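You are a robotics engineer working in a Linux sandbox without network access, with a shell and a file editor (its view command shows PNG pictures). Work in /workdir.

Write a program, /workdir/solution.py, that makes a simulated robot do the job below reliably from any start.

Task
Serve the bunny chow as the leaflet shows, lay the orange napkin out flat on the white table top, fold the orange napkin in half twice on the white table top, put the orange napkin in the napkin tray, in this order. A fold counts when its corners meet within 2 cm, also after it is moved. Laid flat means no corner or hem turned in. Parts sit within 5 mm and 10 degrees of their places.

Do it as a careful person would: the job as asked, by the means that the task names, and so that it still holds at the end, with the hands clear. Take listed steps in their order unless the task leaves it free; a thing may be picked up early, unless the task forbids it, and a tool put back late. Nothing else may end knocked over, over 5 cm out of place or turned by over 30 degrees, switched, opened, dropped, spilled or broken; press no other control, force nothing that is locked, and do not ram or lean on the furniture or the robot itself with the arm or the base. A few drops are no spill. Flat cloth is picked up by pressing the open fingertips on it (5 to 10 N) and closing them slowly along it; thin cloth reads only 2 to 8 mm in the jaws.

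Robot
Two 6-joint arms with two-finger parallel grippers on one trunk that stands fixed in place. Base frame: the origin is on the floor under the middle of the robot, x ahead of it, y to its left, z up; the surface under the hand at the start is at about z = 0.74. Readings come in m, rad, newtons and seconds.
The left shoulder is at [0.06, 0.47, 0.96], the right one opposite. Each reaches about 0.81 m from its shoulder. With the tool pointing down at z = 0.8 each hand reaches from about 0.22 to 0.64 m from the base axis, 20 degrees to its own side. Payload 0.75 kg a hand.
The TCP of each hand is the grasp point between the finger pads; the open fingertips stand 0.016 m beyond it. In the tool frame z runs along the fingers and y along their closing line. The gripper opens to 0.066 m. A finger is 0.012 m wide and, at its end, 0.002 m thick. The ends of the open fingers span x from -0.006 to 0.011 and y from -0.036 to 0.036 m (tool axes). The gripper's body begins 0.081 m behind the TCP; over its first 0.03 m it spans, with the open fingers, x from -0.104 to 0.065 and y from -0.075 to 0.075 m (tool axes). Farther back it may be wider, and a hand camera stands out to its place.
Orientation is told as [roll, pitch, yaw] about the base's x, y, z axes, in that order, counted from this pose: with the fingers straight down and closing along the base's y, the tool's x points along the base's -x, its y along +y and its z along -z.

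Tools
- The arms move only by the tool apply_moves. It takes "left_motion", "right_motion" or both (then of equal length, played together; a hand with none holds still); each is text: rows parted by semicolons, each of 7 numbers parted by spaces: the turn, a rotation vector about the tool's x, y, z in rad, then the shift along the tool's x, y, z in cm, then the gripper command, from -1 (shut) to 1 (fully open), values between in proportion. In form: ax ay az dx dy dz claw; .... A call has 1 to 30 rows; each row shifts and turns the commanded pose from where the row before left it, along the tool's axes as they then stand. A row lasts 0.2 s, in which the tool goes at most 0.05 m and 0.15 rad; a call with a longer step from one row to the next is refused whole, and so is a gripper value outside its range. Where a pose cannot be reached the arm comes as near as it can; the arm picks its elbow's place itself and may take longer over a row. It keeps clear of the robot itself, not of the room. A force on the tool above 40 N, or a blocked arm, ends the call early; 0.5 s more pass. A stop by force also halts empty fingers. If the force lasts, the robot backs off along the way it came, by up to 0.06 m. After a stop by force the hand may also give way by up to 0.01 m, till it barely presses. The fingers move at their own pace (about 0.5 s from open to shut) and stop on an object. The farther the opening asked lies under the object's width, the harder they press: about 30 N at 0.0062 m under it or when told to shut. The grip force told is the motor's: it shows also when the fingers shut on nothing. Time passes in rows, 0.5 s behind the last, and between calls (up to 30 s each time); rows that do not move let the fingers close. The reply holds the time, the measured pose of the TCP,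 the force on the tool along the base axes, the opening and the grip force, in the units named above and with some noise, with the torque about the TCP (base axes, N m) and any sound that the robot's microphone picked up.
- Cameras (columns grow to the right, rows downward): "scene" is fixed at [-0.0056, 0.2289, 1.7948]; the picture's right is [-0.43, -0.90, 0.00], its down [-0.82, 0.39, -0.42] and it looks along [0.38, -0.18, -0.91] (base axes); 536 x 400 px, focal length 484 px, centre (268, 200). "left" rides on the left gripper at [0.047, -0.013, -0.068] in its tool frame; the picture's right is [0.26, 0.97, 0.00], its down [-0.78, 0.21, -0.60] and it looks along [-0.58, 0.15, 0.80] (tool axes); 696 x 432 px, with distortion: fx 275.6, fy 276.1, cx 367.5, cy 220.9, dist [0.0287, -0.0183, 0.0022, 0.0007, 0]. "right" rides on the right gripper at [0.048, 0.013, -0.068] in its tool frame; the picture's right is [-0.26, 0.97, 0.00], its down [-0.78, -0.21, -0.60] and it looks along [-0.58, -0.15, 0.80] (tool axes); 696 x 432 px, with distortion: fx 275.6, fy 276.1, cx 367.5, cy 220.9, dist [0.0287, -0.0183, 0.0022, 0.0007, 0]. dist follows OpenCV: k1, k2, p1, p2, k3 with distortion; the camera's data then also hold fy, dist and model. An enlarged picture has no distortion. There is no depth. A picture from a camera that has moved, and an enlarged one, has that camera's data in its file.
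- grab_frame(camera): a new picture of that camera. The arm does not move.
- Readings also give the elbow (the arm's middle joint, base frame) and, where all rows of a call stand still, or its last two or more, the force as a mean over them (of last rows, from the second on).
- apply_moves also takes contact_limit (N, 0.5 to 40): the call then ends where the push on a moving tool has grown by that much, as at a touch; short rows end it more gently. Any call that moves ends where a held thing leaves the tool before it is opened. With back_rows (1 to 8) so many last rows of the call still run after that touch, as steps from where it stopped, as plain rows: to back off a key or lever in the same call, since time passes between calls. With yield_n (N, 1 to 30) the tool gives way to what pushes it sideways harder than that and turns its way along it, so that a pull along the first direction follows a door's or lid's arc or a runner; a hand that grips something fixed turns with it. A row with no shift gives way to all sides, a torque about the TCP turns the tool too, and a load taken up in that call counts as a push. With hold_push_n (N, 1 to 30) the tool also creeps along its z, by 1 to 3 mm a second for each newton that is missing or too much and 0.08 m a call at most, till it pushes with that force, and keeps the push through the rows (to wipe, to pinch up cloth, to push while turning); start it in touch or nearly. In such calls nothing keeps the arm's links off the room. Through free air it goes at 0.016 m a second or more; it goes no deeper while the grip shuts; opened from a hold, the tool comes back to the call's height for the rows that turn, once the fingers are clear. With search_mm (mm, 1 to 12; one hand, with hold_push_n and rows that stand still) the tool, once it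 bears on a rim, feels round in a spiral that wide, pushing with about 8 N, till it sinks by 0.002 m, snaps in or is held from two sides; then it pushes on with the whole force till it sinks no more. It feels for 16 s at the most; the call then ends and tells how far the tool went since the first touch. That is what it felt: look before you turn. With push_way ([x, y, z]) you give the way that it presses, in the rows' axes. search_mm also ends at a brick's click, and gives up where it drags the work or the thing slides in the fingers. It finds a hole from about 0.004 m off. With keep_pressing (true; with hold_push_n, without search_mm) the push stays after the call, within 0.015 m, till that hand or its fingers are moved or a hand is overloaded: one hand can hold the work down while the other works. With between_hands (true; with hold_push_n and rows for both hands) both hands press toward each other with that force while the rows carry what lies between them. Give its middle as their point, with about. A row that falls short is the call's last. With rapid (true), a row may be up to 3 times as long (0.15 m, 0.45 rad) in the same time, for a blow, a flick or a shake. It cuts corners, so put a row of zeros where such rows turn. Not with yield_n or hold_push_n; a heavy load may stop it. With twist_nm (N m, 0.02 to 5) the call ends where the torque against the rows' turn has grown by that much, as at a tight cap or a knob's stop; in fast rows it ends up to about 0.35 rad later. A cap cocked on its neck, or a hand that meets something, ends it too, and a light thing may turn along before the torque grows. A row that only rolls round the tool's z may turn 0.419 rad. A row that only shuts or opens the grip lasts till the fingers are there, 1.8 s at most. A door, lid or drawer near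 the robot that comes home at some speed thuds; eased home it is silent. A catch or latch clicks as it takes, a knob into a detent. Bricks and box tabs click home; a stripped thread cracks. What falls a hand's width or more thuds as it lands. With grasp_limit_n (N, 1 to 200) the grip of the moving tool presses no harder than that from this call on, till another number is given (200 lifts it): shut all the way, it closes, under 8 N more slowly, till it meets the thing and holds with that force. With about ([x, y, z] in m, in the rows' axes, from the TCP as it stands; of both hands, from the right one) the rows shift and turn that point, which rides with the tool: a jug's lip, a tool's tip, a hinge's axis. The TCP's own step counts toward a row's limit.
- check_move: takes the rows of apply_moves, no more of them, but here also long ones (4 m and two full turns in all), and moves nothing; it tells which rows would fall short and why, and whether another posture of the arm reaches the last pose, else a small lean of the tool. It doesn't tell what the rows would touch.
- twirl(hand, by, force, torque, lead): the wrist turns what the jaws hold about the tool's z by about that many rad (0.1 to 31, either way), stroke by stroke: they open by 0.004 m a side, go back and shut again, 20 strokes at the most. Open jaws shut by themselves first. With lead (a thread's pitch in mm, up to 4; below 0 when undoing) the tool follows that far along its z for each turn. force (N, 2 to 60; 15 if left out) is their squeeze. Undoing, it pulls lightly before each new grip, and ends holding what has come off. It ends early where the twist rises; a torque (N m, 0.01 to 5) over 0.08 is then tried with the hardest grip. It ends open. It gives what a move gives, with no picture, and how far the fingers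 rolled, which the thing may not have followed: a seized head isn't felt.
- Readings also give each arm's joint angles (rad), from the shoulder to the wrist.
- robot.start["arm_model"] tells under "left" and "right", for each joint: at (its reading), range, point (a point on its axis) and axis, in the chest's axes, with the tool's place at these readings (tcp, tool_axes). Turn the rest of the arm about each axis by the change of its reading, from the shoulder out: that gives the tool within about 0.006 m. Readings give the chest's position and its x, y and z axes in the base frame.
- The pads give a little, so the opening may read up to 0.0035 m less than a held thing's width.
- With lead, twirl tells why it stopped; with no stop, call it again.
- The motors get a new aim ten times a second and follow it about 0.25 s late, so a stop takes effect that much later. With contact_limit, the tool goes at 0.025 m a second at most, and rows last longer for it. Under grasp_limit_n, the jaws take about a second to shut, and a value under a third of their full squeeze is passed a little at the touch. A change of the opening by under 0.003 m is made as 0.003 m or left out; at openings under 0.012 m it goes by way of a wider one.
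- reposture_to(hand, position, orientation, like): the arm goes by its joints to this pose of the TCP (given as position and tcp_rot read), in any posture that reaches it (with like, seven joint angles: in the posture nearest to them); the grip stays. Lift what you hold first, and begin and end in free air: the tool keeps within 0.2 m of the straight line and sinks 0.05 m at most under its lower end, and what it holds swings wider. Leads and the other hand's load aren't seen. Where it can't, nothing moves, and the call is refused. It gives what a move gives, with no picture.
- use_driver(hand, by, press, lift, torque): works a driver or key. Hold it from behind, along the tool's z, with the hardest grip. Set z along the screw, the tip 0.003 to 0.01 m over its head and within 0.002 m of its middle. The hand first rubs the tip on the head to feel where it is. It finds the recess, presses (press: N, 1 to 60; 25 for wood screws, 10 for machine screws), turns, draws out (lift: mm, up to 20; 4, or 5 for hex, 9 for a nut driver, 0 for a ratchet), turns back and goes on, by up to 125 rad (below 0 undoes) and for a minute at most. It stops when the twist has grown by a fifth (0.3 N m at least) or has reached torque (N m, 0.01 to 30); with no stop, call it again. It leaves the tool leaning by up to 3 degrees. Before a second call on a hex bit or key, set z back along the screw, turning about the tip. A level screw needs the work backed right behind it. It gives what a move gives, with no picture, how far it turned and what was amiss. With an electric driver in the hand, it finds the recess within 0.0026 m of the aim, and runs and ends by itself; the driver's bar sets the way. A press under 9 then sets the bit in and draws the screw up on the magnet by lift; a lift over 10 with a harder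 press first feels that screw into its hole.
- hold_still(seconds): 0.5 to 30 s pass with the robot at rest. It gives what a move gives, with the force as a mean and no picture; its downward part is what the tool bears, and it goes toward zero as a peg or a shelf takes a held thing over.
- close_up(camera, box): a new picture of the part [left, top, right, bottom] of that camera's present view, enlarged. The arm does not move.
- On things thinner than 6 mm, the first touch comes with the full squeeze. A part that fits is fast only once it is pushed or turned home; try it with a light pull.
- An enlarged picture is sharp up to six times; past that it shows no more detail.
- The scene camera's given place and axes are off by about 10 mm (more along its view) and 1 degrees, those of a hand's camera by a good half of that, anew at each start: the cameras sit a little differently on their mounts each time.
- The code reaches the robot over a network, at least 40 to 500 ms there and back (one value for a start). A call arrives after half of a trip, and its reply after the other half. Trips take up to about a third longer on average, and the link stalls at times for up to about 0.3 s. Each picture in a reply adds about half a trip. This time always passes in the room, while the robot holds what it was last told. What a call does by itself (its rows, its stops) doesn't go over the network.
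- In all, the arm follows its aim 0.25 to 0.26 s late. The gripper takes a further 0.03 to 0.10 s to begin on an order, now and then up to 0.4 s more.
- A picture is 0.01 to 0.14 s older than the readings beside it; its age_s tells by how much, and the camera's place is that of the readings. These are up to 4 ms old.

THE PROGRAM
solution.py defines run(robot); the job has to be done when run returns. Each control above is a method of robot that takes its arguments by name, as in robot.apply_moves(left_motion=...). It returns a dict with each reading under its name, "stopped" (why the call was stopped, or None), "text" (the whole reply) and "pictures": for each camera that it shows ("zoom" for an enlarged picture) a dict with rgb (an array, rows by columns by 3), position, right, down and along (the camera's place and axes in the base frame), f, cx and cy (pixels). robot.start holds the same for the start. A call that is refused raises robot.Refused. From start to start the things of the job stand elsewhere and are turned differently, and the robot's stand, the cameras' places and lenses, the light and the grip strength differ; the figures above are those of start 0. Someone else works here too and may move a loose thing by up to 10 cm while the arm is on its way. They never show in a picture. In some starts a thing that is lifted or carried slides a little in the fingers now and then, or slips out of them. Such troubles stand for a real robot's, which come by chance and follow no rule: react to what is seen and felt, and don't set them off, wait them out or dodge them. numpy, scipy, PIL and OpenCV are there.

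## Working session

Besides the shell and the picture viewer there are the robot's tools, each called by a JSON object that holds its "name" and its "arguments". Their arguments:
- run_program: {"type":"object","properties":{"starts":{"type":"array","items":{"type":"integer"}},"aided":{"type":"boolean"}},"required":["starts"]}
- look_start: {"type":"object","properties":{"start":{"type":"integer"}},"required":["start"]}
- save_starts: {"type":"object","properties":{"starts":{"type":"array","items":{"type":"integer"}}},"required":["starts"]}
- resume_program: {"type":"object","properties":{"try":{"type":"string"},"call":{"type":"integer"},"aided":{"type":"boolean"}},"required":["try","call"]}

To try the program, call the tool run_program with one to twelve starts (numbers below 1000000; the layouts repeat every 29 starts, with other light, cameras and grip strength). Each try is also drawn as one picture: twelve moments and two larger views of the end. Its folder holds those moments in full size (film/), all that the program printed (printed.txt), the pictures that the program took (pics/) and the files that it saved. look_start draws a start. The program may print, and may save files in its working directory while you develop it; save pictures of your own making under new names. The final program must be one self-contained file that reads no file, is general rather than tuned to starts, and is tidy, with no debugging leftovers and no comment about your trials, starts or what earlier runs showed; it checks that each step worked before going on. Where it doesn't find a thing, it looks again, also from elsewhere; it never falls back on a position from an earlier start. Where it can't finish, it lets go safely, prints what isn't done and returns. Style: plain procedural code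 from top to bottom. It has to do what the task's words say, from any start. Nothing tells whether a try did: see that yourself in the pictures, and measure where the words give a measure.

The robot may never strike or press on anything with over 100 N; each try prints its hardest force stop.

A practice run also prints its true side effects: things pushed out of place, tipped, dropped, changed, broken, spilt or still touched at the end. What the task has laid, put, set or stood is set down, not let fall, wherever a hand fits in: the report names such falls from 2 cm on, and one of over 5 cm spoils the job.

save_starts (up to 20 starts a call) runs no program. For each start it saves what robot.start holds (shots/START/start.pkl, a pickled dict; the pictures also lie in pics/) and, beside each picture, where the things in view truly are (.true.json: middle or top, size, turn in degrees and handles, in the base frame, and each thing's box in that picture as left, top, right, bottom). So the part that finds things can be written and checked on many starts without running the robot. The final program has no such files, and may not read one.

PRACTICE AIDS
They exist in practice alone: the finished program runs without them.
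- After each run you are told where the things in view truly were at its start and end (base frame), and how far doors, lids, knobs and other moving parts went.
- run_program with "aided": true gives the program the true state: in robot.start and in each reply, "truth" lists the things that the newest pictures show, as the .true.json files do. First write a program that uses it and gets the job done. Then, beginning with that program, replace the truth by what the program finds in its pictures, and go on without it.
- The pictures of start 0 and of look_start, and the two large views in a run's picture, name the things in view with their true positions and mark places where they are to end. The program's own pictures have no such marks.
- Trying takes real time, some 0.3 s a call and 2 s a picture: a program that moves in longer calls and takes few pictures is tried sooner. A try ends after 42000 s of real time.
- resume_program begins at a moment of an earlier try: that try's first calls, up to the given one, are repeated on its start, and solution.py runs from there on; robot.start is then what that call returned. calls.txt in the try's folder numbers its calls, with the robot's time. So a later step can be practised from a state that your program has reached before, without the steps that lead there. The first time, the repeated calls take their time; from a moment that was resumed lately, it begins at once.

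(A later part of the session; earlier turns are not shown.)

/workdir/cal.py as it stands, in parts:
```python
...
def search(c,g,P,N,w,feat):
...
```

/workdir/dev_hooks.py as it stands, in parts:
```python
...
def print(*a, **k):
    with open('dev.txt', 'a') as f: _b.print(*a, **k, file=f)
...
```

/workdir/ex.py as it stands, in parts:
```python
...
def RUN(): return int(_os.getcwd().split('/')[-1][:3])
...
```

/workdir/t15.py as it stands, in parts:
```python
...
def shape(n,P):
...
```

{"name": "run_program", "arguments": {"starts": [1,2,3,7,10,11,12,13,14,15,16,17], "aided": true}}

```text
start 1: the program ran to its end; ended at 1107 s after 584 calls; force stops 0; side effects: none; picture: runs/111_start1/film.png
truly, at the start (base frame, m): serving board middle [0.341, -0.168, 0.748], turned -96.0 degrees; curry-filled loaf middle [0.492, -0.443, 0.77], turned 79.0 degrees; bread plug middle [0.586, 0.037, 0.752], turned -86.0 degrees; sambal spoon middle [0.469, -0.121, 0.746], turned 88.0 degrees; carrot sambal dish middle [0.535, -0.325, 0.756], turned -18.0 degrees; chutney dish middle [0.553, -0.059, 0.756], turned -13.0 degrees; raita dish middle [0.334, -0.352, 0.756], turned 115.0 degrees; orange napkin middle [0.475, 0.188, 0.755], its own corners [[0.447, 0.202, 0.74], [0.418, 0.111, 0.76], [0.496, 0.051, 0.741], [0.566, 0.292, 0.741]], 38% lying open; white table top top [0.556, 0.04, 0.74], turned -90.0 degrees; tray top [0.38, 0.401, 0.745], turned -88.0 degrees; leaflet middle [0.769, -0.151, 0.873], turned -91.0 degrees; napkin tray middle [0.38, 0.401, 0.754], turned -88.0 degrees
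truly, at the end (base frame, m): serving board middle [0.345, -0.16, 0.748], turned -98.0 degrees; curry-filled loaf middle [0.353, -0.095, 0.779], turned -98.0 degrees; bread plug middle [0.352, -0.093, 0.812], turned -98.0 degrees; sambal spoon middle [0.282, -0.191, 0.755], turned -98.0 degrees; carrot sambal dish middle [0.392, -0.178, 0.765], turned -70.0 degrees; chutney dish middle [0.382, -0.242, 0.765], turned -107.0 degrees; raita dish middle [0.334, -0.203, 0.765], turned 76.0 degrees; orange napkin middle [0.371, 0.396, 0.748], its own corners [[0.445, 0.315, 0.748], [0.444, 0.351, 0.752], [0.431, 0.352, 0.759], [0.446, 0.312, 0.747]], 29% lying open; white table top top [0.556, 0.04, 0.74], turned -90.0 degrees; tray top [0.38, 0.401, 0.745], turned -88.0 degrees; napkin tray middle [0.38, 0.401, 0.754], turned -88.0 degrees

start 2: the program ran to its end; ended at 1012 s after 527 calls; force stops 0; side effects: none; picture: runs/111_start2/film.png
truly, at the start (base frame, m): serving board middle [0.314, -0.221, 0.748], turned 91.0 degrees; curry-filled loaf middle [0.547, -0.224, 0.77], turned 0.0 degrees; bread plug middle [0.465, -0.168, 0.752], turned 75.0 degrees; sambal spoon middle [0.489, -0.012, 0.746], turned 53.0 degrees; carrot sambal dish middle [0.495, -0.325, 0.756], turned 16.0 degrees; chutney dish middle [0.372, -0.393, 0.756], turned 81.0 degrees; raita dish middle [0.533, -0.417, 0.756], turned -43.0 degrees; orange napkin middle [0.443, 0.174, 0.763], its own corners [[0.427, 0.206, 0.741], [0.385, 0.115, 0.762], [0.442, 0.046, 0.741], [0.521, 0.225, 0.744]], 27% lying open; white table top top [0.506, 0.04, 0.74], turned -90.0 degrees; tray top [0.346, 0.463, 0.745], turned -79.0 degrees; napkin tray middle [0.346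, 0.463, 0.754], turned -79.0 degrees; leaflet middle [0.714, -0.152, 0.873], turned -89.0 degrees
truly, at the end (base frame, m): serving board middle [0.315, -0.221, 0.748], turned 93.0 degrees; curry-filled loaf middle [0.317, -0.285, 0.779], turned 93.0 degrees; bread plug middle [0.316, -0.286, 0.812], turned 93.0 degrees; sambal spoon middle [0.367, -0.18, 0.755], turned 93.0 degrees; carrot sambal dish middle [0.264, -0.212, 0.765], turned -166.0 degrees; chutney dish middle [0.261, -0.148, 0.765], turned 173.0 degrees; raita dish middle [0.316, -0.178, 0.765], turned 48.0 degrees; orange napkin middle [0.345, 0.46, 0.748], its own corners [[0.417, 0.449, 0.75], [0.412, 0.466, 0.75], [0.417, 0.406, 0.753], [0.43, 0.396, 0.747]], 26% lying open; white table top top [0.506, 0.04, 0.74], turned -90.0 degrees; tray top [0.346, 0.463, 0.745], turned -79.0 degrees; napkin tray middle [0.346, 0.463, 0.754], turned -79.0 degrees

start 3: the program ran to its end; ended at 1086 s after 711 calls; force stops 0; side effects: none; picture: runs/111_start3/film.png
truly, at the start (base frame, m): serving board middle [0.263, -0.196, 0.748], turned -91.0 degrees; curry-filled loaf middle [0.436, -0.282, 0.77], turned 85.0 degrees; bread plug middle [0.407, 0.0, 0.752], turned 158.0 degrees; sambal spoon middle [0.424, -0.1, 0.746], turned -175.0 degrees; carrot sambal dish middle [0.399, -0.385, 0.756], turned -76.0 degrees; chutney dish middle [0.389, -0.163, 0.756], turned 176.0 degrees; raita dish middle [0.343, -0.473, 0.756], turned 29.0 degrees; orange napkin middle [0.373, 0.183, 0.758], its own corners [[0.348, 0.197, 0.741], [0.331, 0.107, 0.746], [0.41, 0.06, 0.743], [0.429, 0.27, 0.741]], 30% lying open; white table top top [0.456, 0.04, 0.74], turned -90.0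 degrees; tray top [0.365, 0.44, 0.745], turned -117.0 degrees; leaflet middle [0.654, -0.123, 0.873], turned -88.0 degrees; napkin tray middle [0.365, 0.44, 0.754], turned -117.0 degrees
truly, at the end (base frame, m): serving board middle [0.287, -0.28, 0.748], turned -90.0 degrees; curry-filled loaf middle [0.286, -0.217, 0.779], turned -90.0 degrees; bread plug middle [0.287, -0.219, 0.812], turned -90.0 degrees; sambal spoon middle [0.23, -0.321, 0.755], turned -90.0 degrees; carrot sambal dish middle [0.336, -0.291, 0.765], turned -166.0 degrees; chutney dish middle [0.336, -0.355, 0.765], turned 84.0 degrees; raita dish middle [0.283, -0.324, 0.765], turned 116.0 degrees; orange napkin middle [0.405, 0.046, 0.744], its own corners [[0.273, 0.208, 0.741], [0.276, -0.087, 0.741], [0.478, -0.124, 0.741], [0.547, 0.146, 0.741]], 83% lying open; white table top top [0.456, 0.04, 0.74], turned -90.0 degrees; tray top [0.365, 0.44, 0.745], turned -117.0 degrees; napkin tray middle [0.365, 0.44, 0.754], turned -117.0 degrees

start 7: the program ran to its end; ended at 1260 s after 663 calls; force stops 0; side effects: none; picture: runs/111_start7/film.png
truly, at the start (base frame, m): serving board middle [0.313, -0.077, 0.748], turned -88.0 degrees; curry-filled loaf middle [0.487, -0.305, 0.77], turned 133.0 degrees; bread plug middle [0.468, -0.171, 0.752], turned 114.0 degrees; sambal spoon middle [0.52, 0.07, 0.746], turned -166.0 degrees; carrot sambal dish middle [0.25, -0.242, 0.756], turned 104.0 degrees; chutney dish middle [0.539, -0.024, 0.756], turned 35.0 degrees; raita dish middle [0.341, -0.259, 0.756], turned -174.0 degrees; orange napkin middle [0.385, 0.293, 0.76], its own corners [[0.371, 0.318, 0.741], [0.307, 0.247, 0.74], [0.361, 0.182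, 0.741], [0.507, 0.354, 0.741]], 33% lying open; white table top top [0.506, 0.14, 0.74], turned -90.0 degrees; tray top [0.343, 0.558, 0.745], turned -71.0 degrees; leaflet middle [0.715, -0.024, 0.873], turned -91.0 degrees; napkin tray middle [0.343, 0.558, 0.754], turned -71.0 degrees
truly, at the end (base frame, m): serving board middle [0.316, -0.074, 0.748], turned -86.0 degrees; curry-filled loaf middle [0.311, -0.011, 0.779], turned -86.0 degrees; bread plug middle [0.31, -0.013, 0.812], turned -86.0 degrees; sambal spoon middle [0.262, -0.121, 0.755], turned -86.0 degrees; carrot sambal dish middle [0.366, -0.082, 0.765], turned 48.0 degrees; chutney dish middle [0.371, -0.146, 0.765], turned 15.0 degrees; raita dish middle [0.316, -0.118, 0.765], turned -128.0 degrees; orange napkin middle [0.343, 0.551, 0.748], its own corners [[0.44, 0.508, 0.746], [0.425, 0.517, 0.76], [0.406, 0.518, 0.756], [0.44, 0.499, 0.746]], 28% lying open; white table top top [0.506, 0.14, 0.74], turned -90.0 degrees; tray top [0.343, 0.558, 0.745], turned -71.0 degrees; napkin tray middle [0.343, 0.558, 0.754], turned -71.0 degrees

start 10: the program ran to its end; ended at 1107 s after 657 calls; force stops 1, the hardest at 40 N; side effects: none; picture: runs/111_start10/film.png
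truly, at the start (base frame, m): serving board middle [0.356, -0.125, 0.748], turned -90.0 degrees; curry-filled loaf middle [0.563, -0.216, 0.77], turned -137.0 degrees; bread plug middle [0.518, 0.036, 0.752], turned -1.0 degrees; sambal spoon middle [0.586, -0.042, 0.746], turned 81.0 degrees; carrot sambal dish middle [0.31, -0.29, 0.756], turned 14.0 degrees; chutney dish middle [0.358, -0.397, 0.756], turned -140.0 degrees; raita dish middle [0.531, -0.35, 0.756], turned 39.0 degrees; orange napkin middle [0.47, 0.251, 0.757], its own corners [[0.455, 0.267, 0.741], [0.415, 0.215, 0.755], [0.449, 0.127, 0.741], [0.553, 0.3, 0.74]], 30% lying open; white table top top [0.556, 0.09, 0.74], turned -90.0 degrees; tray top [0.493, 0.509, 0.745], turned -93.0 degrees
truly, at the end (base frame, m): serving board middle [0.354, -0.123, 0.748], turned -90.0 degrees; curry-filled loaf middle [0.356, -0.059, 0.779], turned 90.0 degrees; bread plug middle [0.357, -0.059, 0.812], turned 89.0 degrees; sambal spoon middle [0.298, -0.163, 0.755], turned -91.0 degrees; carrot sambal dish middle [0.404, -0.135, 0.765], turned -88.0 degrees; chutney dish middle [0.404, -0.2, 0.765], turned 125.0 degrees; raita dish middle [0.349, -0.168, 0.765], turned 71.0 degrees; orange napkin middle [0.486, 0.505, 0.749], its own corners [[0.552, 0.444, 0.754], [0.556, 0.478, 0.755], [0.532, 0.435, 0.762], [0.546, 0.423, 0.753]], 27% lying open; white table top top [0.556, 0.09, 0.74], turned -90.0 degrees; tray top [0.493, 0.509, 0.745], turned -93.0 degrees; napkin tray middle [0.493, 0.509, 0.754], turned -93.0 degrees

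start 11: the program ran to its end; ended at 823 s after 547 calls; force stops 0; side effects: none; picture: runs/111_start11/film.png
truly, at the start (base frame, m): serving board middle [0.331, -0.171, 0.748], turned -87.0 degrees; curry-filled loaf middle [0.585, -0.171, 0.77], turned 12.0 degrees; bread plug middle [0.614, -0.347, 0.752], turned -130.0 degrees; sambal spoon middle [0.515, -0.032, 0.746], turned 78.0 degrees; carrot sambal dish middle [0.469, -0.132, 0.756], turned 95.0 degrees; chutney dish middle [0.465, -0.326, 0.756], turned -104.0 degrees; raita dish middle [0.425, -0.479, 0.756], turned -96.0 degrees; orange napkin middle [0.429, 0.175, 0.762], its own corners [[0.419, 0.213, 0.741], [0.424, 0.091, 0.744], [0.427, 0.04, 0.741], [0.511, 0.244, 0.744]], 28% lying open; white table top top [0.556, 0.04, 0.74], turned -90.0 degrees; tray top [0.355, 0.346, 0.745], turned -91.0 degrees; napkin tray middle [0.355, 0.346, 0.754], turned -91.0 degrees; leaflet middle [0.761, -0.127, 0.873], turned -90.0 degrees
truly, at the end (base frame, m): serving board middle [0.326, -0.169, 0.748], turned -88.0 degrees; curry-filled loaf middle [0.324, -0.107, 0.779], turned -88.0 degrees; bread plug middle [0.323, -0.109, 0.812], turned 92.0 degrees; sambal spoon middle [0.27, -0.209, 0.755], turned -89.0 degrees; carrot sambal dish middle [0.376, -0.18, 0.765], turned 97.0 degrees; chutney dish middle [0.378, -0.244, 0.765], turned 168.0 degrees; raita dish middle [0.324, -0.214, 0.765], turned -125.0 degrees; orange napkin middle [0.344, 0.341, 0.748], its own corners [[0.402, 0.26, 0.753], [0.399, 0.259, 0.762], [0.408, 0.286, 0.756], [0.4, 0.257, 0.747]], 26% lying open; white table top top [0.556, 0.04, 0.74], turned -90.0 degrees; tray top [0.355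, 0.346, 0.745], turned -91.0 degrees; napkin tray middle [0.355, 0.346, 0.754], turned -91.0 degrees

start 12: the program ran to its end; ended at 834 s after 558 calls; force stops 0; side effects: none; picture: runs/111_start12/film.png
truly, at the start (base frame, m): serving board middle [0.354, -0.242, 0.748], turned -80.0 degrees; curry-filled loaf middle [0.327, -0.578, 0.77], turned -21.0 degrees; bread plug middle [0.589, -0.322, 0.752], turned -62.0 degrees; sambal spoon middle [0.563, -0.186, 0.746], turned -64.0 degrees; carrot sambal dish middle [0.591, -0.488, 0.756], turned -33.0 degrees; chutney dish middle [0.441, -0.539, 0.756], turned 61.0 degrees; raita dish middle [0.382, -0.466, 0.756], turned 83.0 degrees; orange napkin middle [0.511, 0.106, 0.76], its own corners [[0.489, 0.116, 0.74], [0.452, 0.057, 0.756], [0.509, -0.024, 0.741], [0.598, 0.18, 0.744]], 30% lying open; white table top top [0.556, -0.06, 0.74], turned -90.0 degrees; tray top [0.466, 0.298, 0.745], turned -106.0 degrees; leaflet middle [0.754, -0.231, 0.873], turned -89.0 degrees; napkin tray middle [0.466, 0.298, 0.754], turned -106.0 degrees
truly, at the end (base frame, m): serving board middle [0.352, -0.243, 0.748], turned -81.0 degrees; curry-filled loaf middle [0.343, -0.181, 0.779], turned 99.0 degrees; bread plug middle [0.344, -0.18, 0.812], turned 100.0 degrees; sambal spoon middle [0.302, -0.29, 0.755], turned -80.0 degrees; carrot sambal dish middle [0.403, -0.247, 0.765], turned -118.0 degrees; chutney dish middle [0.413, -0.31, 0.765], turned -20.0 degrees; raita dish middle [0.355, -0.287, 0.765], turned 92.0 degrees; orange napkin middle [0.457, 0.294, 0.748], its own corners [[0.511, 0.202, 0.751], [0.499, 0.222, 0.764], [0.488, 0.219, 0.753], [0.513, 0.198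, 0.748]], 29% lying open; white table top top [0.556, -0.06, 0.74], turned -90.0 degrees; tray top [0.466, 0.298, 0.745], turned -106.0 degrees; napkin tray middle [0.466, 0.298, 0.754], turned -106.0 degrees

start 13: the program ran to its end; ended at 867 s after 582 calls; force stops 0; side effects: none; picture: runs/111_start13/film.png
truly, at the start (base frame, m): serving board middle [0.319, -0.219, 0.748], turned -88.0 degrees; curry-filled loaf middle [0.512, -0.316, 0.77], turned -111.0 degrees; bread plug middle [0.318, -0.527, 0.752], turned -5.0 degrees; sambal spoon middle [0.523, -0.102, 0.746], turned -70.0 degrees; carrot sambal dish middle [0.562, -0.445, 0.756], turned 80.0 degrees; chutney dish middle [0.366, -0.397, 0.756], turned -163.0 degrees; raita dish middle [0.291, -0.387, 0.756], turned 123.0 degrees; orange napkin middle [0.392, 0.056, 0.756], its own corners [[0.351, 0.074, 0.74], [0.337, 0.007, 0.755], [0.47, -0.067, 0.741], [0.454, 0.163, 0.743]], 35% lying open; white table top top [0.506, -0.01, 0.74], turned -90.0 degrees; tray top [0.331, 0.303, 0.745], turned -92.0 degrees; napkin tray middle [0.331, 0.303, 0.754], turned -92.0 degrees; leaflet middle [0.692, -0.094, 0.873], turned -95.0 degrees
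truly, at the end (base frame, m): serving board middle [0.317, -0.217, 0.748], turned -87.0 degrees; curry-filled loaf middle [0.313, -0.155, 0.779], turned 93.0 degrees; bread plug middle [0.314, -0.157, 0.812], turned 93.0 degrees; sambal spoon middle [0.263, -0.26, 0.755], turned -86.0 degrees; carrot sambal dish middle [0.368, -0.226, 0.765], turned -9.0 degrees; chutney dish middle [0.371, -0.29, 0.765], turned 112.0 degrees; raita dish middle [0.316, -0.262, 0.765], turned 50.0 degrees; orange napkin middle [0.324, 0.303, 0.749], its own corners [[0.398, 0.223, 0.754], [0.339, 0.333, 0.747], [0.388, 0.242, 0.75], [0.395, 0.219, 0.747]], 27% lying open; white table top top [0.506, -0.01, 0.74], turned -90.0 degrees; tray top [0.331, 0.303, 0.745], turned -92.0 degrees; napkin tray middle [0.331, 0.303, 0.754], turned -92.0 degrees

start 14: the program ran to its end; ended at 896 s after 574 calls; force stops 1, the hardest at 40 N; side effects: none; picture: runs/111_start14/film.png
truly, at the start (base frame, m): serving board middle [0.342, -0.11, 0.748], turned -89.0 degrees; curry-filled loaf middle [0.513, -0.287, 0.77], turned -31.0 degrees; bread plug middle [0.606, -0.083, 0.752], turned 174.0 degrees; sambal spoon middle [0.574, 0.01, 0.746], turned -164.0 degrees; carrot sambal dish middle [0.433, -0.435, 0.756], turned -149.0 degrees; chutney dish middle [0.612, -0.211, 0.756], turned -106.0 degrees; raita dish middle [0.633, -0.367, 0.756], turned -51.0 degrees; orange napkin middle [0.487, 0.172, 0.758], its own corners [[0.466, 0.178, 0.74], [0.434, 0.091, 0.757], [0.5, 0.05, 0.741], [0.572, 0.255, 0.741]], 31% lying open; white table top top [0.556, 0.04, 0.74], turned -90.0 degrees; tray top [0.516, 0.475, 0.745], turned -113.0 degrees
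truly, at the end (base frame, m): serving board middle [0.352, -0.105, 0.748], turned -89.0 degrees; curry-filled loaf middle [0.349, -0.042, 0.779], turned 91.0 degrees; bread plug middle [0.349, -0.042, 0.812], turned -89.0 degrees; sambal spoon middle [0.298, -0.144, 0.755], turned -87.0 degrees; carrot sambal dish middle [0.402, -0.115, 0.765], turned 121.0 degrees; chutney dish middle [0.403, -0.179, 0.765], turned -130.0 degrees; raita dish middle [0.349, -0.149, 0.765], turned -55.0 degrees; orange napkin middle [0.506, 0.47, 0.747], its own corners [[0.56, 0.373, 0.753], [0.533, 0.385, 0.756], [0.519, 0.403, 0.771], [0.55, 0.367, 0.746]], 29% lying open; white table top top [0.556, 0.04, 0.74], turned -90.0 degrees; tray top [0.516, 0.475, 0.745], turned -113.0 degrees; napkin tray middle [0.516, 0.475, 0.754], turned -113.0 degrees

start 15: the program ran to its end; ended at 1262 s after 735 calls; force stops 0; side effects: none; picture: runs/111_start15/film.png
truly, at the start (base frame, m): serving board middle [0.242, -0.133, 0.748], turned -95.0 degrees; curry-filled loaf middle [0.384, -0.33, 0.77], turned 20.0 degrees; bread plug middle [0.472, -0.054, 0.752], turned 124.0 degrees; sambal spoon middle [0.485, -0.126, 0.746], turned -9.0 degrees; carrot sambal dish middle [0.313, 0.066, 0.756], turned -69.0 degrees; chutney dish middle [0.495, -0.273, 0.756], turned -47.0 degrees; raita dish middle [0.248, -0.334, 0.756], turned -85.0 degrees; orange napkin middle [0.367, 0.181, 0.759], its own corners [[0.347, 0.209, 0.74], [0.293, 0.14, 0.757], [0.372, 0.046, 0.741], [0.456, 0.261, 0.741]], 32% lying open; white table top top [0.456, 0.09, 0.74], turned -90.0 degrees; tray top [0.355, 0.514, 0.745], turned -108.0 degrees; napkin tray middle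 [0.355, 0.514, 0.754], turned -108.0 degrees; leaflet middle [0.669, -0.075, 0.873], turned -89.0 degrees
truly, at the end (base frame, m): serving board middle [0.282, -0.133, 0.748], turned -94.0 degrees; curry-filled loaf middle [0.286, -0.071, 0.779], turned -94.0 degrees; bread plug middle [0.285, -0.072, 0.812], turned -94.0 degrees; sambal spoon middle [0.223, -0.172, 0.755], turned -94.0 degrees; carrot sambal dish middle [0.33, -0.149, 0.765], turned -90.0 degrees; chutney dish middle [0.326, -0.213, 0.765], turned -143.0 degrees; raita dish middle [0.275, -0.177, 0.765], turned -76.0 degrees; orange napkin middle [0.357, 0.517, 0.749], its own corners [[0.273, 0.494, 0.755], [0.262, 0.468, 0.75], [0.262, 0.463, 0.746], [0.28, 0.488, 0.761]], 28% lying open; white table top top [0.456, 0.09, 0.74], turned -90.0 degrees; tray top [0.355, 0.514, 0.745], turned -108.0 degrees; napkin tray middle [0.355, 0.514, 0.754], turned -108.0 degrees

start 16: the program ran to its end; ended at 1123 s after 658 calls; force stops 1, the hardest at 44 N; side effects: none; picture: runs/111_start16/film.png
truly, at the start (base frame, m): serving board middle [0.306, -0.004, 0.748], turned -95.0 degrees; curry-filled loaf middle [0.479, -0.139, 0.77], turned -100.0 degrees; bread plug middle [0.512, -0.319, 0.752], turned 85.0 degrees; sambal spoon middle [0.482, 0.078, 0.746], turned -4.0 degrees; carrot sambal dish middle [0.502, -0.044, 0.756], turned -60.0 degrees; chutney dish middle [0.465, -0.226, 0.756], turned -73.0 degrees; raita dish middle [0.368, -0.362, 0.756], turned -10.0 degrees; orange napkin middle [0.424, 0.262, 0.755], its own corners [[0.404, 0.289, 0.741], [0.349, 0.258, 0.758], [0.358, 0.135, 0.741], [0.538, 0.26, 0.741]], 38% lying open; white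 table top top [0.506, 0.14, 0.74], turned -90.0 degrees; tray top [0.321, 0.474, 0.745], turned -82.0 degrees; napkin tray middle [0.321, 0.474, 0.754], turned -82.0 degrees; leaflet middle [0.691, -0.014, 0.873], turned -81.0 degrees
truly, at the end (base frame, m): serving board middle [0.316, -0.005, 0.748], turned -95.0 degrees; curry-filled loaf middle [0.321, 0.058, 0.779], turned -95.0 degrees; bread plug middle [0.319, 0.056, 0.812], turned -95.0 degrees; sambal spoon middle [0.255, -0.037, 0.755], turned -95.0 degrees; carrot sambal dish middle [0.364, -0.021, 0.765], turned 4.0 degrees; chutney dish middle [0.358, -0.085, 0.765], turned -168.0 degrees; raita dish middle [0.307, -0.048, 0.765], turned 5.0 degrees; orange napkin middle [0.318, 0.469, 0.748], its own corners [[0.397, 0.409, 0.755], [0.4, 0.42, 0.748], [0.39, 0.415, 0.756], [0.386, 0.419, 0.747]], 26% lying open; white table top top [0.506, 0.14, 0.74], turned -90.0 degrees; tray top [0.321, 0.474, 0.745], turned -82.0 degrees; napkin tray middle [0.321, 0.474, 0.754], turned -82.0 degrees

start 17: the program ran to its end; ended at 1122 s after 666 calls; force stops 1, the hardest at 40 N; side effects: none; picture: runs/111_start17/film.png
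truly, at the start (base frame, m): serving board middle [0.361, -0.017, 0.748], turned 90.0 degrees; curry-filled loaf middle [0.445, -0.208, 0.77], turned 52.0 degrees; bread plug middle [0.318, -0.29, 0.752], turned -1.0 degrees; sambal spoon middle [0.532, -0.007, 0.746], turned 149.0 degrees; carrot sambal dish middle [0.295, -0.205, 0.756], turned 80.0 degrees; chutney dish middle [0.512, -0.327, 0.756], turned -153.0 degrees; raita dish middle [0.363, -0.391, 0.756], turned -60.0 degrees; orange napkin middle [0.511, 0.235, 0.759], its own corners [[0.482, 0.253, 0.741], [0.525, 0.139, 0.752], [0.536, 0.112, 0.741], [0.575, 0.315, 0.741]], 28% lying open; white table top top [0.556, 0.09, 0.74], turned -90.0 degrees; tray top [0.432, 0.474, 0.745], turned -102.0 degrees; napkin tray middle [0.432, 0.474, 0.754], turned -102.0 degrees; leaflet middle [0.734, -0.087, 0.873], turned -95.0 degrees
truly, at the end (base frame, m): serving board middle [0.359, -0.02, 0.748], turned 90.0 degrees; curry-filled loaf middle [0.357, -0.084, 0.779], turned 90.0 degrees; bread plug middle [0.356, -0.085, 0.812], turned -90.0 degrees; sambal spoon middle [0.414, 0.018, 0.755], turned 90.0 degrees; carrot sambal dish middle [0.308, -0.008, 0.765], turned -148.0 degrees; chutney dish middle [0.309, 0.056, 0.765], turned 88.0 degrees; raita dish middle [0.362, 0.024, 0.765], turned 28.0 degrees; orange napkin middle [0.424, 0.471, 0.75], its own corners [[0.487, 0.373, 0.751], [0.472, 0.389, 0.751], [0.458, 0.414, 0.751], [0.488, 0.389, 0.747]], 29% lying open; white table top top [0.556, 0.09, 0.74], turned -90.0 degrees; tray top [0.432, 0.474, 0.745], turned -102.0 degrees; napkin tray middle [0.432, 0.474, 0.754], turned -102.0 degrees
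```

```bash
cd /workdir; cat > sm.py <<'P'
import sys,glob,re
pat=sys.argv[2]
for r in sorted(glob.glob('runs/%s_start*'%sys.argv[1]),key=lambda r:int(r.split('start')[1])):
    print('==',r[5:])
    for l in open(r+'/dev.txt'):
        if re.search(pat,l):
            l=l.rstrip().replace('d01,12,23,30,02,13 ','').replace('np.float64','')
            if len(sys.argv)>3: l=re.sub(sys.argv[3],'',l)
            print(l[:170])
P
python3 sm.py 111 '^FOLD|  off|dropped|pulled|^F2|^TRAY|CHECK.*BAD|LAY FAIL' '(?<=\]) [-\d, ]+(?= open)'
```

```text
== 111_start1
FOLD 1 [ 1.   -0.01] open 0.98 top 7 [295, 289, 296, 295, 418, 413]
   pulled 0>3: -53,-12,19 1>2: -73,-4,11 open 0.5 top 27
   dropped 0>3: -49,-10,15 1>2: -62,-3,7 open 0.51 top 17
   off 0>3: -1,-6,1 1>2: -39,20,24 open 0.51 top 28
   off 0>3: -1,-4,1 1>2: -9,3,12 open 0.51 top 13
FOLD 2 [1.   0.01] open 0.52 top 14 [288, 16, 297, 5, 292, 293]
   pulled 2>3: -72,20,10 1>0: -75,24,48 open 0.25 top 50
   dropped 2>3: -41,23,19 1>0: 0,27,6 open 0.26 top 24
   off 2>3: -14,28,10 1>0: 0,27,6 open 0.26 top 20
   off 2>3: -14,25,11 1>0: 0,28,5 open 0.27 top 20
F2 max 31 rel -1,1,1 2,29,6 -12,26,11 c3 [580. -76.   2.] open 0.27 top 20
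TRAY max 34 rel 2,1,0 5,30,-15 -7,32,-10 c3 [432. 306.  27.] open 0.28 top 27
TRAY max 44 rel -1,3,1 0,39,5 -13,41,12 c3 [446. 312.   7.] open 0.29 top 22
== 111_start2
FOLD 1 [1.   0.02] open 0.98 top 11 [292, 288, 295, 287, 412, 410]
   pulled 0>3: -30,-12,22 1>2: -41,2,11 open 0.48 top 27
   dropped 0>3: -25,-12,16 1>2: -50,-2,5 open 0.48 top 17
   off 0>3: -15,-13,13 1>2: -52,1,5 open 0.48 top 17
   off 0>3: -7,-25,20 1>2: -47,7,3 open 0.47 top 22
FOLD 2 [1.   0.07] open 0.48 top 23 [268, 49, 295, 33, 272, 292]
   pulled 2>3: -53,7,13 1>0: -31,41,21 open 0.24 top 46
   dropped 2>3: -41,-2,24 1>0: 6,30,-10 open 0.24 top 31
   off 2>3: -11,1,3 1>0: -3,26,-6 open 0.24 top 26
   off 2>3: -12,-1,4 1>0: -3,23,-5 open 0.24 top 25
F2 max 65 rel 6,40,7 7,63,2 -12,1,4 c3 [557. -50.   1.] open 0.24 top 25
TRAY max 71 rel 8,52,-4 11,70,-4 -7,11,-1 c3 [421. 379.  14.] open 0.26 top 29
TRAY max 72 rel 8,54,3 10,72,3 -8,14,6 c3 [430. 396.   7.] open 0.26 top 28
== 111_start3
LAY FAILED
== 111_start7
FOLD 1 [1.   0.05] open 0.98 top 7 [289, 289, 280, 277, 404, 399]
   pulled 0>3: -44,14,21 1>2: -34,0,9 open 0.48 top 28
   dropped 0>3: -40,13,13 1>2: -38,3,5 open 0.49 top 15
   off 0>3: 2,13,1 1>2: 6,8,19 open 0.49 top 20
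   off 0>3: 7,15,0 1>2: 13,5,13 open 0.49 top 15
FOLD 2 [1.   0.07] open 0.51 top 15 [285, 19, 276, 16, 291, 270]
   pulled 2>3: -46,14,15 1>0: -67,4,26 open 0.26 top 42
   dropped 2>3: -1,13,23 1>0: -15,5,20 open 0.26 top 23
   off 2>3: 10,13,15 1>0: -7,6,13 open 0.26 top 19
   off 2>3: 9,10,15 1>0: -6,6,12 open 0.26 top 16
F2 max 25 rel 16,-9,1 11,-2,13 9,10,15 c3 [567. -59.   0.] open 0.26 top 16
TRAY max 36 rel 2,7,-1 -5,20,10 -5,33,13 c3 [438. 489.   9.] open 0.27 top 24
TRAY max 40 rel 3,8,0 -8,22,14 -26,29,10 c3 [440. 499.   6.] open 0.28 top 27
== 111_start10
FOLD 1 [1. 0.] open 0.98 top 11 [293, 283, 292, 287, 408, 409]
   pulled 0>3: -24,-3,12 1>2: -24,25,16 open 0.49 top 36
   dropped 0>3: -33,8,-1 1>2: -35,28,35 open 0.5 top 36
   off 0>3: -34,6,1 1>2: -45,11,5 open 0.49 top 16
   off 0>3: -26,2,12 1>2: -44,12,15 open 0.5 top 26
FOLD 2 [1.   0.07] open 0.51 top 24 [281, 48, 292, 35, 296, 283]
   pulled 2>3: -47,-4,20 1>0: -47,19,33 open 0.27 top 47
   dropped 2>3: -19,-8,0 1>0: 3,25,-5 open 0.27 top 20
   off 2>3: -18,-9,-2 1>0: 8,26,-5 open 0.27 top 19
   off 2>3: -16,-8,-3 1>0: 6,25,-2 open 0.26 top 18
F2 max 57 rel 6,17,4 11,42,2 -15,-8,-3 c3 [556. -58.   8.] open 0.26 top 18
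TRAY max 46 rel 9,8,-8 17,31,-17 -9,-5,-3 c3 [528. 417.  32.] open 0.26 top 32
TRAY max 56 rel 6,21,1 10,55,2 -14,12,9 c3 [546. 423.  13.] open 0.27 top 26
== 111_start11
FOLD 1 [ 1.   -0.04] open 0.99 top 7 [296, 291, 293, 290, 415, 413]
   pulled 0>3: -40,-11,8 1>2: -34,23,36 open 0.47 top 38
   dropped 0>3: -43,-3,7 1>2: -13,29,22 open 0.47 top 23
   off 0>3: -38,-16,12 1>2: 4,29,19 open 0.46 top 25
   off 0>3: 7,-7,7 1>2: 22,10,0 open 0.5 top 15
FOLD 2 [1.  0.1] open 0.5 top 15 [275, 24, 295, 14, 287, 283]
   pulled 2>3: -105,79,7 1>0: -44,8,5 open 0.24 top 43
   dropped 2>3: -3,15,17 1>0: -10,-7,13 open 0.25 top 28
   off 2>3: 3,13,12 1>0: -7,-8,13 open 0.26 top 24
   off 2>3: 8,12,11 1>0: -4,-11,8 open 0.26 top 18
F2 max 32 rel 0,-6,5 -2,-17,13 6,14,11 c3 [561. -45.   2.] open 0.26 top 18
TRAY max 31 rel 2,3,6 -1,2,15 4,30,9 c3 [400. 257.   7.] open 0.26 top 24
== 111_start12
FOLD 1 [1.   0.04] open 0.98 top 9 [292, 285, 293, 292, 406, 416]
   pulled 0>3: -44,-10,24 1>2: -60,16,39 open 0.5 top 40
   dropped 0>3: -34,-14,15 1>2: -12,13,9 open 0.5 top 18
   off 0>3: 4,-18,-2 1>2: -5,3,6 open 0.5 top 14
   off 0>3: 1,-13,0 1>2: 1,0,5 open 0.49 top 13
FOLD 2 [1.   0.08] open 0.5 top 13 [282, 4, 293, 12, 281, 294]
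   pulled 2>3: -65,9,19 1>0: -53,9,18 open 0.27 top 34
   dropped 2>3: -33,0,7 1>0: -29,9,21 open 0.27 top 24
   off 2>3: -32,-5,6 1>0: -17,7,17 open 0.27 top 21
   off 2>3: -31,-4,5 1>0: -16,8,15 open 0.27 top 20
F2 max 32 rel -5,-2,1 -21,7,16 -31,-3,5 c3 [572. -66.   3.] open 0.27 top 20
TRAY max 29 rel -2,1,-1 -17,13,-1 -26,6,-11 c3 [491. 190.  27.] open 0.28 top 27
TRAY max 33 rel -3,3,3 -20,19,16 -30,13,5 c3 [513. 198.   8.] open 0.29 top 26
== 111_start13
FOLD 1 [1.   0.08] open 0.99 top 8 [290, 290, 297, 292, 404, 423]
   pulled 0>3: -47,-1,17 1>2: -45,27,36 open 0.5 top 39
   dropped 0>3: -28,-3,16 1>2: -80,34,12 open 0.5 top 23
   off 0>3: -17,0,19 1>2: -74,47,1 open 0.5 top 20
   off 0>3: -7,3,11 1>2: -57,63,-2 open 0.51 top 19
FOLD 2 [1.   0.07] open 0.51 top 20 [251, 85, 295, 13, 294, 253]
   pulled 1>0: -66,103,-11 2>3: -47,8,31 open 0.26 top 41
   dropped 1>0: -66,104,-10 2>3: -13,14,10 open 0.26 top 25
   off 1>0: -59,109,-7 2>3: -8,12,7 open 0.25 top 18
   off 1>0: -58,108,-5 2>3: -10,12,6 open 0.26 top 18
F2 max 123 rel 1,2,6 -50,113,1 -9,12,6 c3 [544. -69.   1.] open 0.26 top 18
TRAY max 127 rel 3,4,6 -49,118,-1 -4,23,3 c3 [378. 204.   8.] open 0.27 top 28
TRAY max 127 rel 3,4,7 -48,118,0 -5,23,3 c3 [395. 219.   7.] open 0.27 top 24
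== 111_start14
FOLD 1 [1.   0.01] open 0.98 top 8 [293, 286, 296, 292, 412, 414]
   pulled 0>3: -33,1,11 1>2: -46,7,7 open 0.49 top 31
   dropped 0>3: -47,2,5 1>2: -54,0,4 open 0.5 top 18
   off 0>3: -15,0,16 1>2: 1,11,12 open 0.5 top 17
   off 0>3: -6,2,11 1>2: 2,11,10 open 0.51 top 14
FOLD 2 [1.   0.04] open 0.51 top 13 [288, 16, 295, 13, 299, 284]
   pulled 2>3: -67,4,9 1>0: -65,-10,19 open 0.28 top 31
   dropped 2>3: -65,7,21 1>0: -28,-9,-2 open 0.28 top 24
   off 2>3: -45,-3,23 1>0: -29,-10,0 open 0.28 top 24
   off 2>3: -46,-5,23 1>0: -29,-12,-1 open 0.29 top 24
   CHECK 4 BAD
F2 max 56 rel 6,6,6 -23,-6,5 -46,-4,23 c3 [547. -77.   1.] open 0.29 top 24
TRAY max 53 rel 6,8,6 -22,9,8 -43,19,24 c3 [541. 359.   7.] open 0.29 top 31
TRAY max 54 rel 7,10,7 -23,10,10 -43,21,25 c3 [550. 367.   6.] open 0.29 top 31
== 111_start15
FOLD 1 [1.   0.02] open 0.97 top 9 [292, 294, 294, 293, 412, 418]
   pulled 0>3: -31,-5,13 1>2: -47,19,25 open 0.5 top 28
   dropped 0>3: -46,-7,4 1>2: -31,19,19 open 0.51 top 20
   off 0>3: -12,-12,18 1>2: 1,8,1 open 0.5 top 19
   off 0>3: 1,-9,9 1>2: 2,5,1 open 0.51 top 12
FOLD 2 [1.   0.05] open 0.5 top 14 [285, 5, 296, 15, 289, 293]
FOLD 2 [1.   0.07] open 0.5 top 15 [289, 6, 291, 15, 285, 296]
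FOLD 2 [-1.   -0.07] open 0.51 top 18 [289, 16, 293, 15, 285, 297]
   pulled 3>2: -47,-34,9 0>1: -51,-7,32 open 0.25 top 35
   dropped 3>2: -45,-20,14 0>1: -9,2,17 open 0.27 top 25
   off 3>2: -9,-15,16 0>1: -4,-15,6 open 0.27 top 17
   off 3>2: -9,-17,13 0>1: -5,-17,7 open 0.27 top 17
F2 max 26 rel -4,-13,-2 14,-14,-9 19,-6,-13 c3 [237. -71.  14.] open 0.27 top 17
TRAY max 34 rel -3,-8,-6 26,-9,-11 30,-6,-15 c3 [278. 496.  21.] open 0.28 top 35
TRAY max 34 rel -3,-9,-6 25,-10,-11 30,-8,-15 c3 [280. 488.  21.] open 0.28 top 34
== 111_start16
FOLD 1 [1.   0.06] open 0.98 top 14 [293, 291, 280, 283, 416, 394]
   pulled 0>3: -30,4,12 1>2: -68,0,10 open 0.5 top 37
   dropped 0>3: -18,2,21 1>2: -55,1,25 open 0.5 top 26
   off 0>3: -4,5,24 1>2: -9,9,14 open 0.5 top 27
   off 0>3: 14,10,11 1>2: -9,8,14 open 0.51 top 16
FOLD 2 [1.   0.08] open 0.5 top 22 [278, 19, 278, 24, 286, 270]
   pulled 2>3: -32,-5,31 1>0: -36,17,33 open 0.25 top 55
   dropped 2>3: -2,-9,25 1>0: 5,5,-6 open 0.27 top 27
   off 2>3: 5,-20,14 1>0: 7,6,-3 open 0.26 top 21
   off 2>3: 6,-20,12 1>0: 4,6,-3 open 0.25 top 21
F2 max 24 rel 11,-18,5 15,-12,2 8,-19,12 c3 [514. -63.   1.] open 0.25 top 21
TRAY max 17 rel 8,-10,11 14,-3,4 2,-5,10 c3 [375. 396.   8.] open 0.27 top 25
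TRAY max 17 rel 9,-12,8 14,-1,1 3,-5,9 c3 [386. 419.   7.] open 0.26 top 25
== 111_start17
FOLD 1 [1.   0.04] open 0.98 top 13 [291, 293, 278, 276, 406, 398]
   pulled 0>3: -25,-1,1 1>2: -60,13,7 open 0.46 top 29
   dropped 0>3: -24,3,-4 1>2: -33,6,18 open 0.46 top 22
   off 0>3: 4,-6,13 1>2: 3,7,21 open 0.49 top 22
   off 0>3: 16,-4,7 1>2: 17,3,9 open 0.5 top 15
FOLD 2 [1.   0.07] open 0.5 top 15 [286, 19, 293, 18, 289, 290]
   pulled 2>3: -93,16,13 1>0: -53,20,36 open 0.27 top 44
   dropped 2>3: -31,4,10 1>0: -14,3,0 open 0.28 top 29
   off 2>3: -28,1,5 1>0: -14,-1,3 open 0.28 top 22
   off 2>3: -30,-3,4 1>0: -15,-2,-1 open 0.27 top 21
F2 max 34 rel 0,-20,0 -15,-23,-1 -30,-5,4 c3 [558. -20.   3.] open 0.27 top 21
TRAY max 40 rel -4,0,18 -16,-2,4 -29,7,-12 c3 [444. 372.  29.] open 0.27 top 47
TRAY max 49 rel 2,-16,4 -15,-4,4 -34,17,4 c3 [480. 385.   7.] open 0.29 top 34
TRAY max 50 rel 2,-16,4 -16,-3,4 -34,18,4 c3 [488. 389.   7.] open 0.29 top 34
```

```bash
cd /workdir && cat > mg.py <<'P'
# mg.py RUN H glob [index] [crop]: one picture for each start
import sys,glob,cv2,numpy as np
H=int(sys.argv[2]);ims=[]
for r in sorted(glob.glob('runs/%s_start*'%sys.argv[1]),key=lambda r:int(r.split('start')[1])):
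    fs=sorted(glob.glob(r+'/'+sys.argv[3]+'.png'))
    if len(sys.argv)>4 and sys.argv[4]!='all': fs=eval('fs[%s]'%sys.argv[4])
    for f in fs:
        i=cv2.imread(f)
        if len(sys.argv)>5: a,b,c,d=map(int,sys.argv[5].split(','));i=i[b:d,a:c]
        i=cv2.resize(i,(int(H*i.shape[1]/i.shape[0]),H),interpolation=cv2.INTER_AREA);cv2.putText(i,r.split('start')[1]+':'+f.split('/')[-1][1:-4],(2,14),0,.5,(0,160,0),2);ims.append(i)
L=[[]]
for i in ims:
    if sum(k.shape[1] for k in L[-1])+i.shape[1]>2000: L.append([])
    L[-1].append(i)
L=[np.hstack(l) for l in L];W=max(r.shape[1] for r in L)
cv2.imwrite('v/a.png',np.vstack([np.pad(r,((0,0),(0,W-r.shape[1]),(0,0))) for r in L]))
P
python3 mg.py 111 300 'x*_L2' ':1' 70,170,570,470
```

```text
(no output)
```

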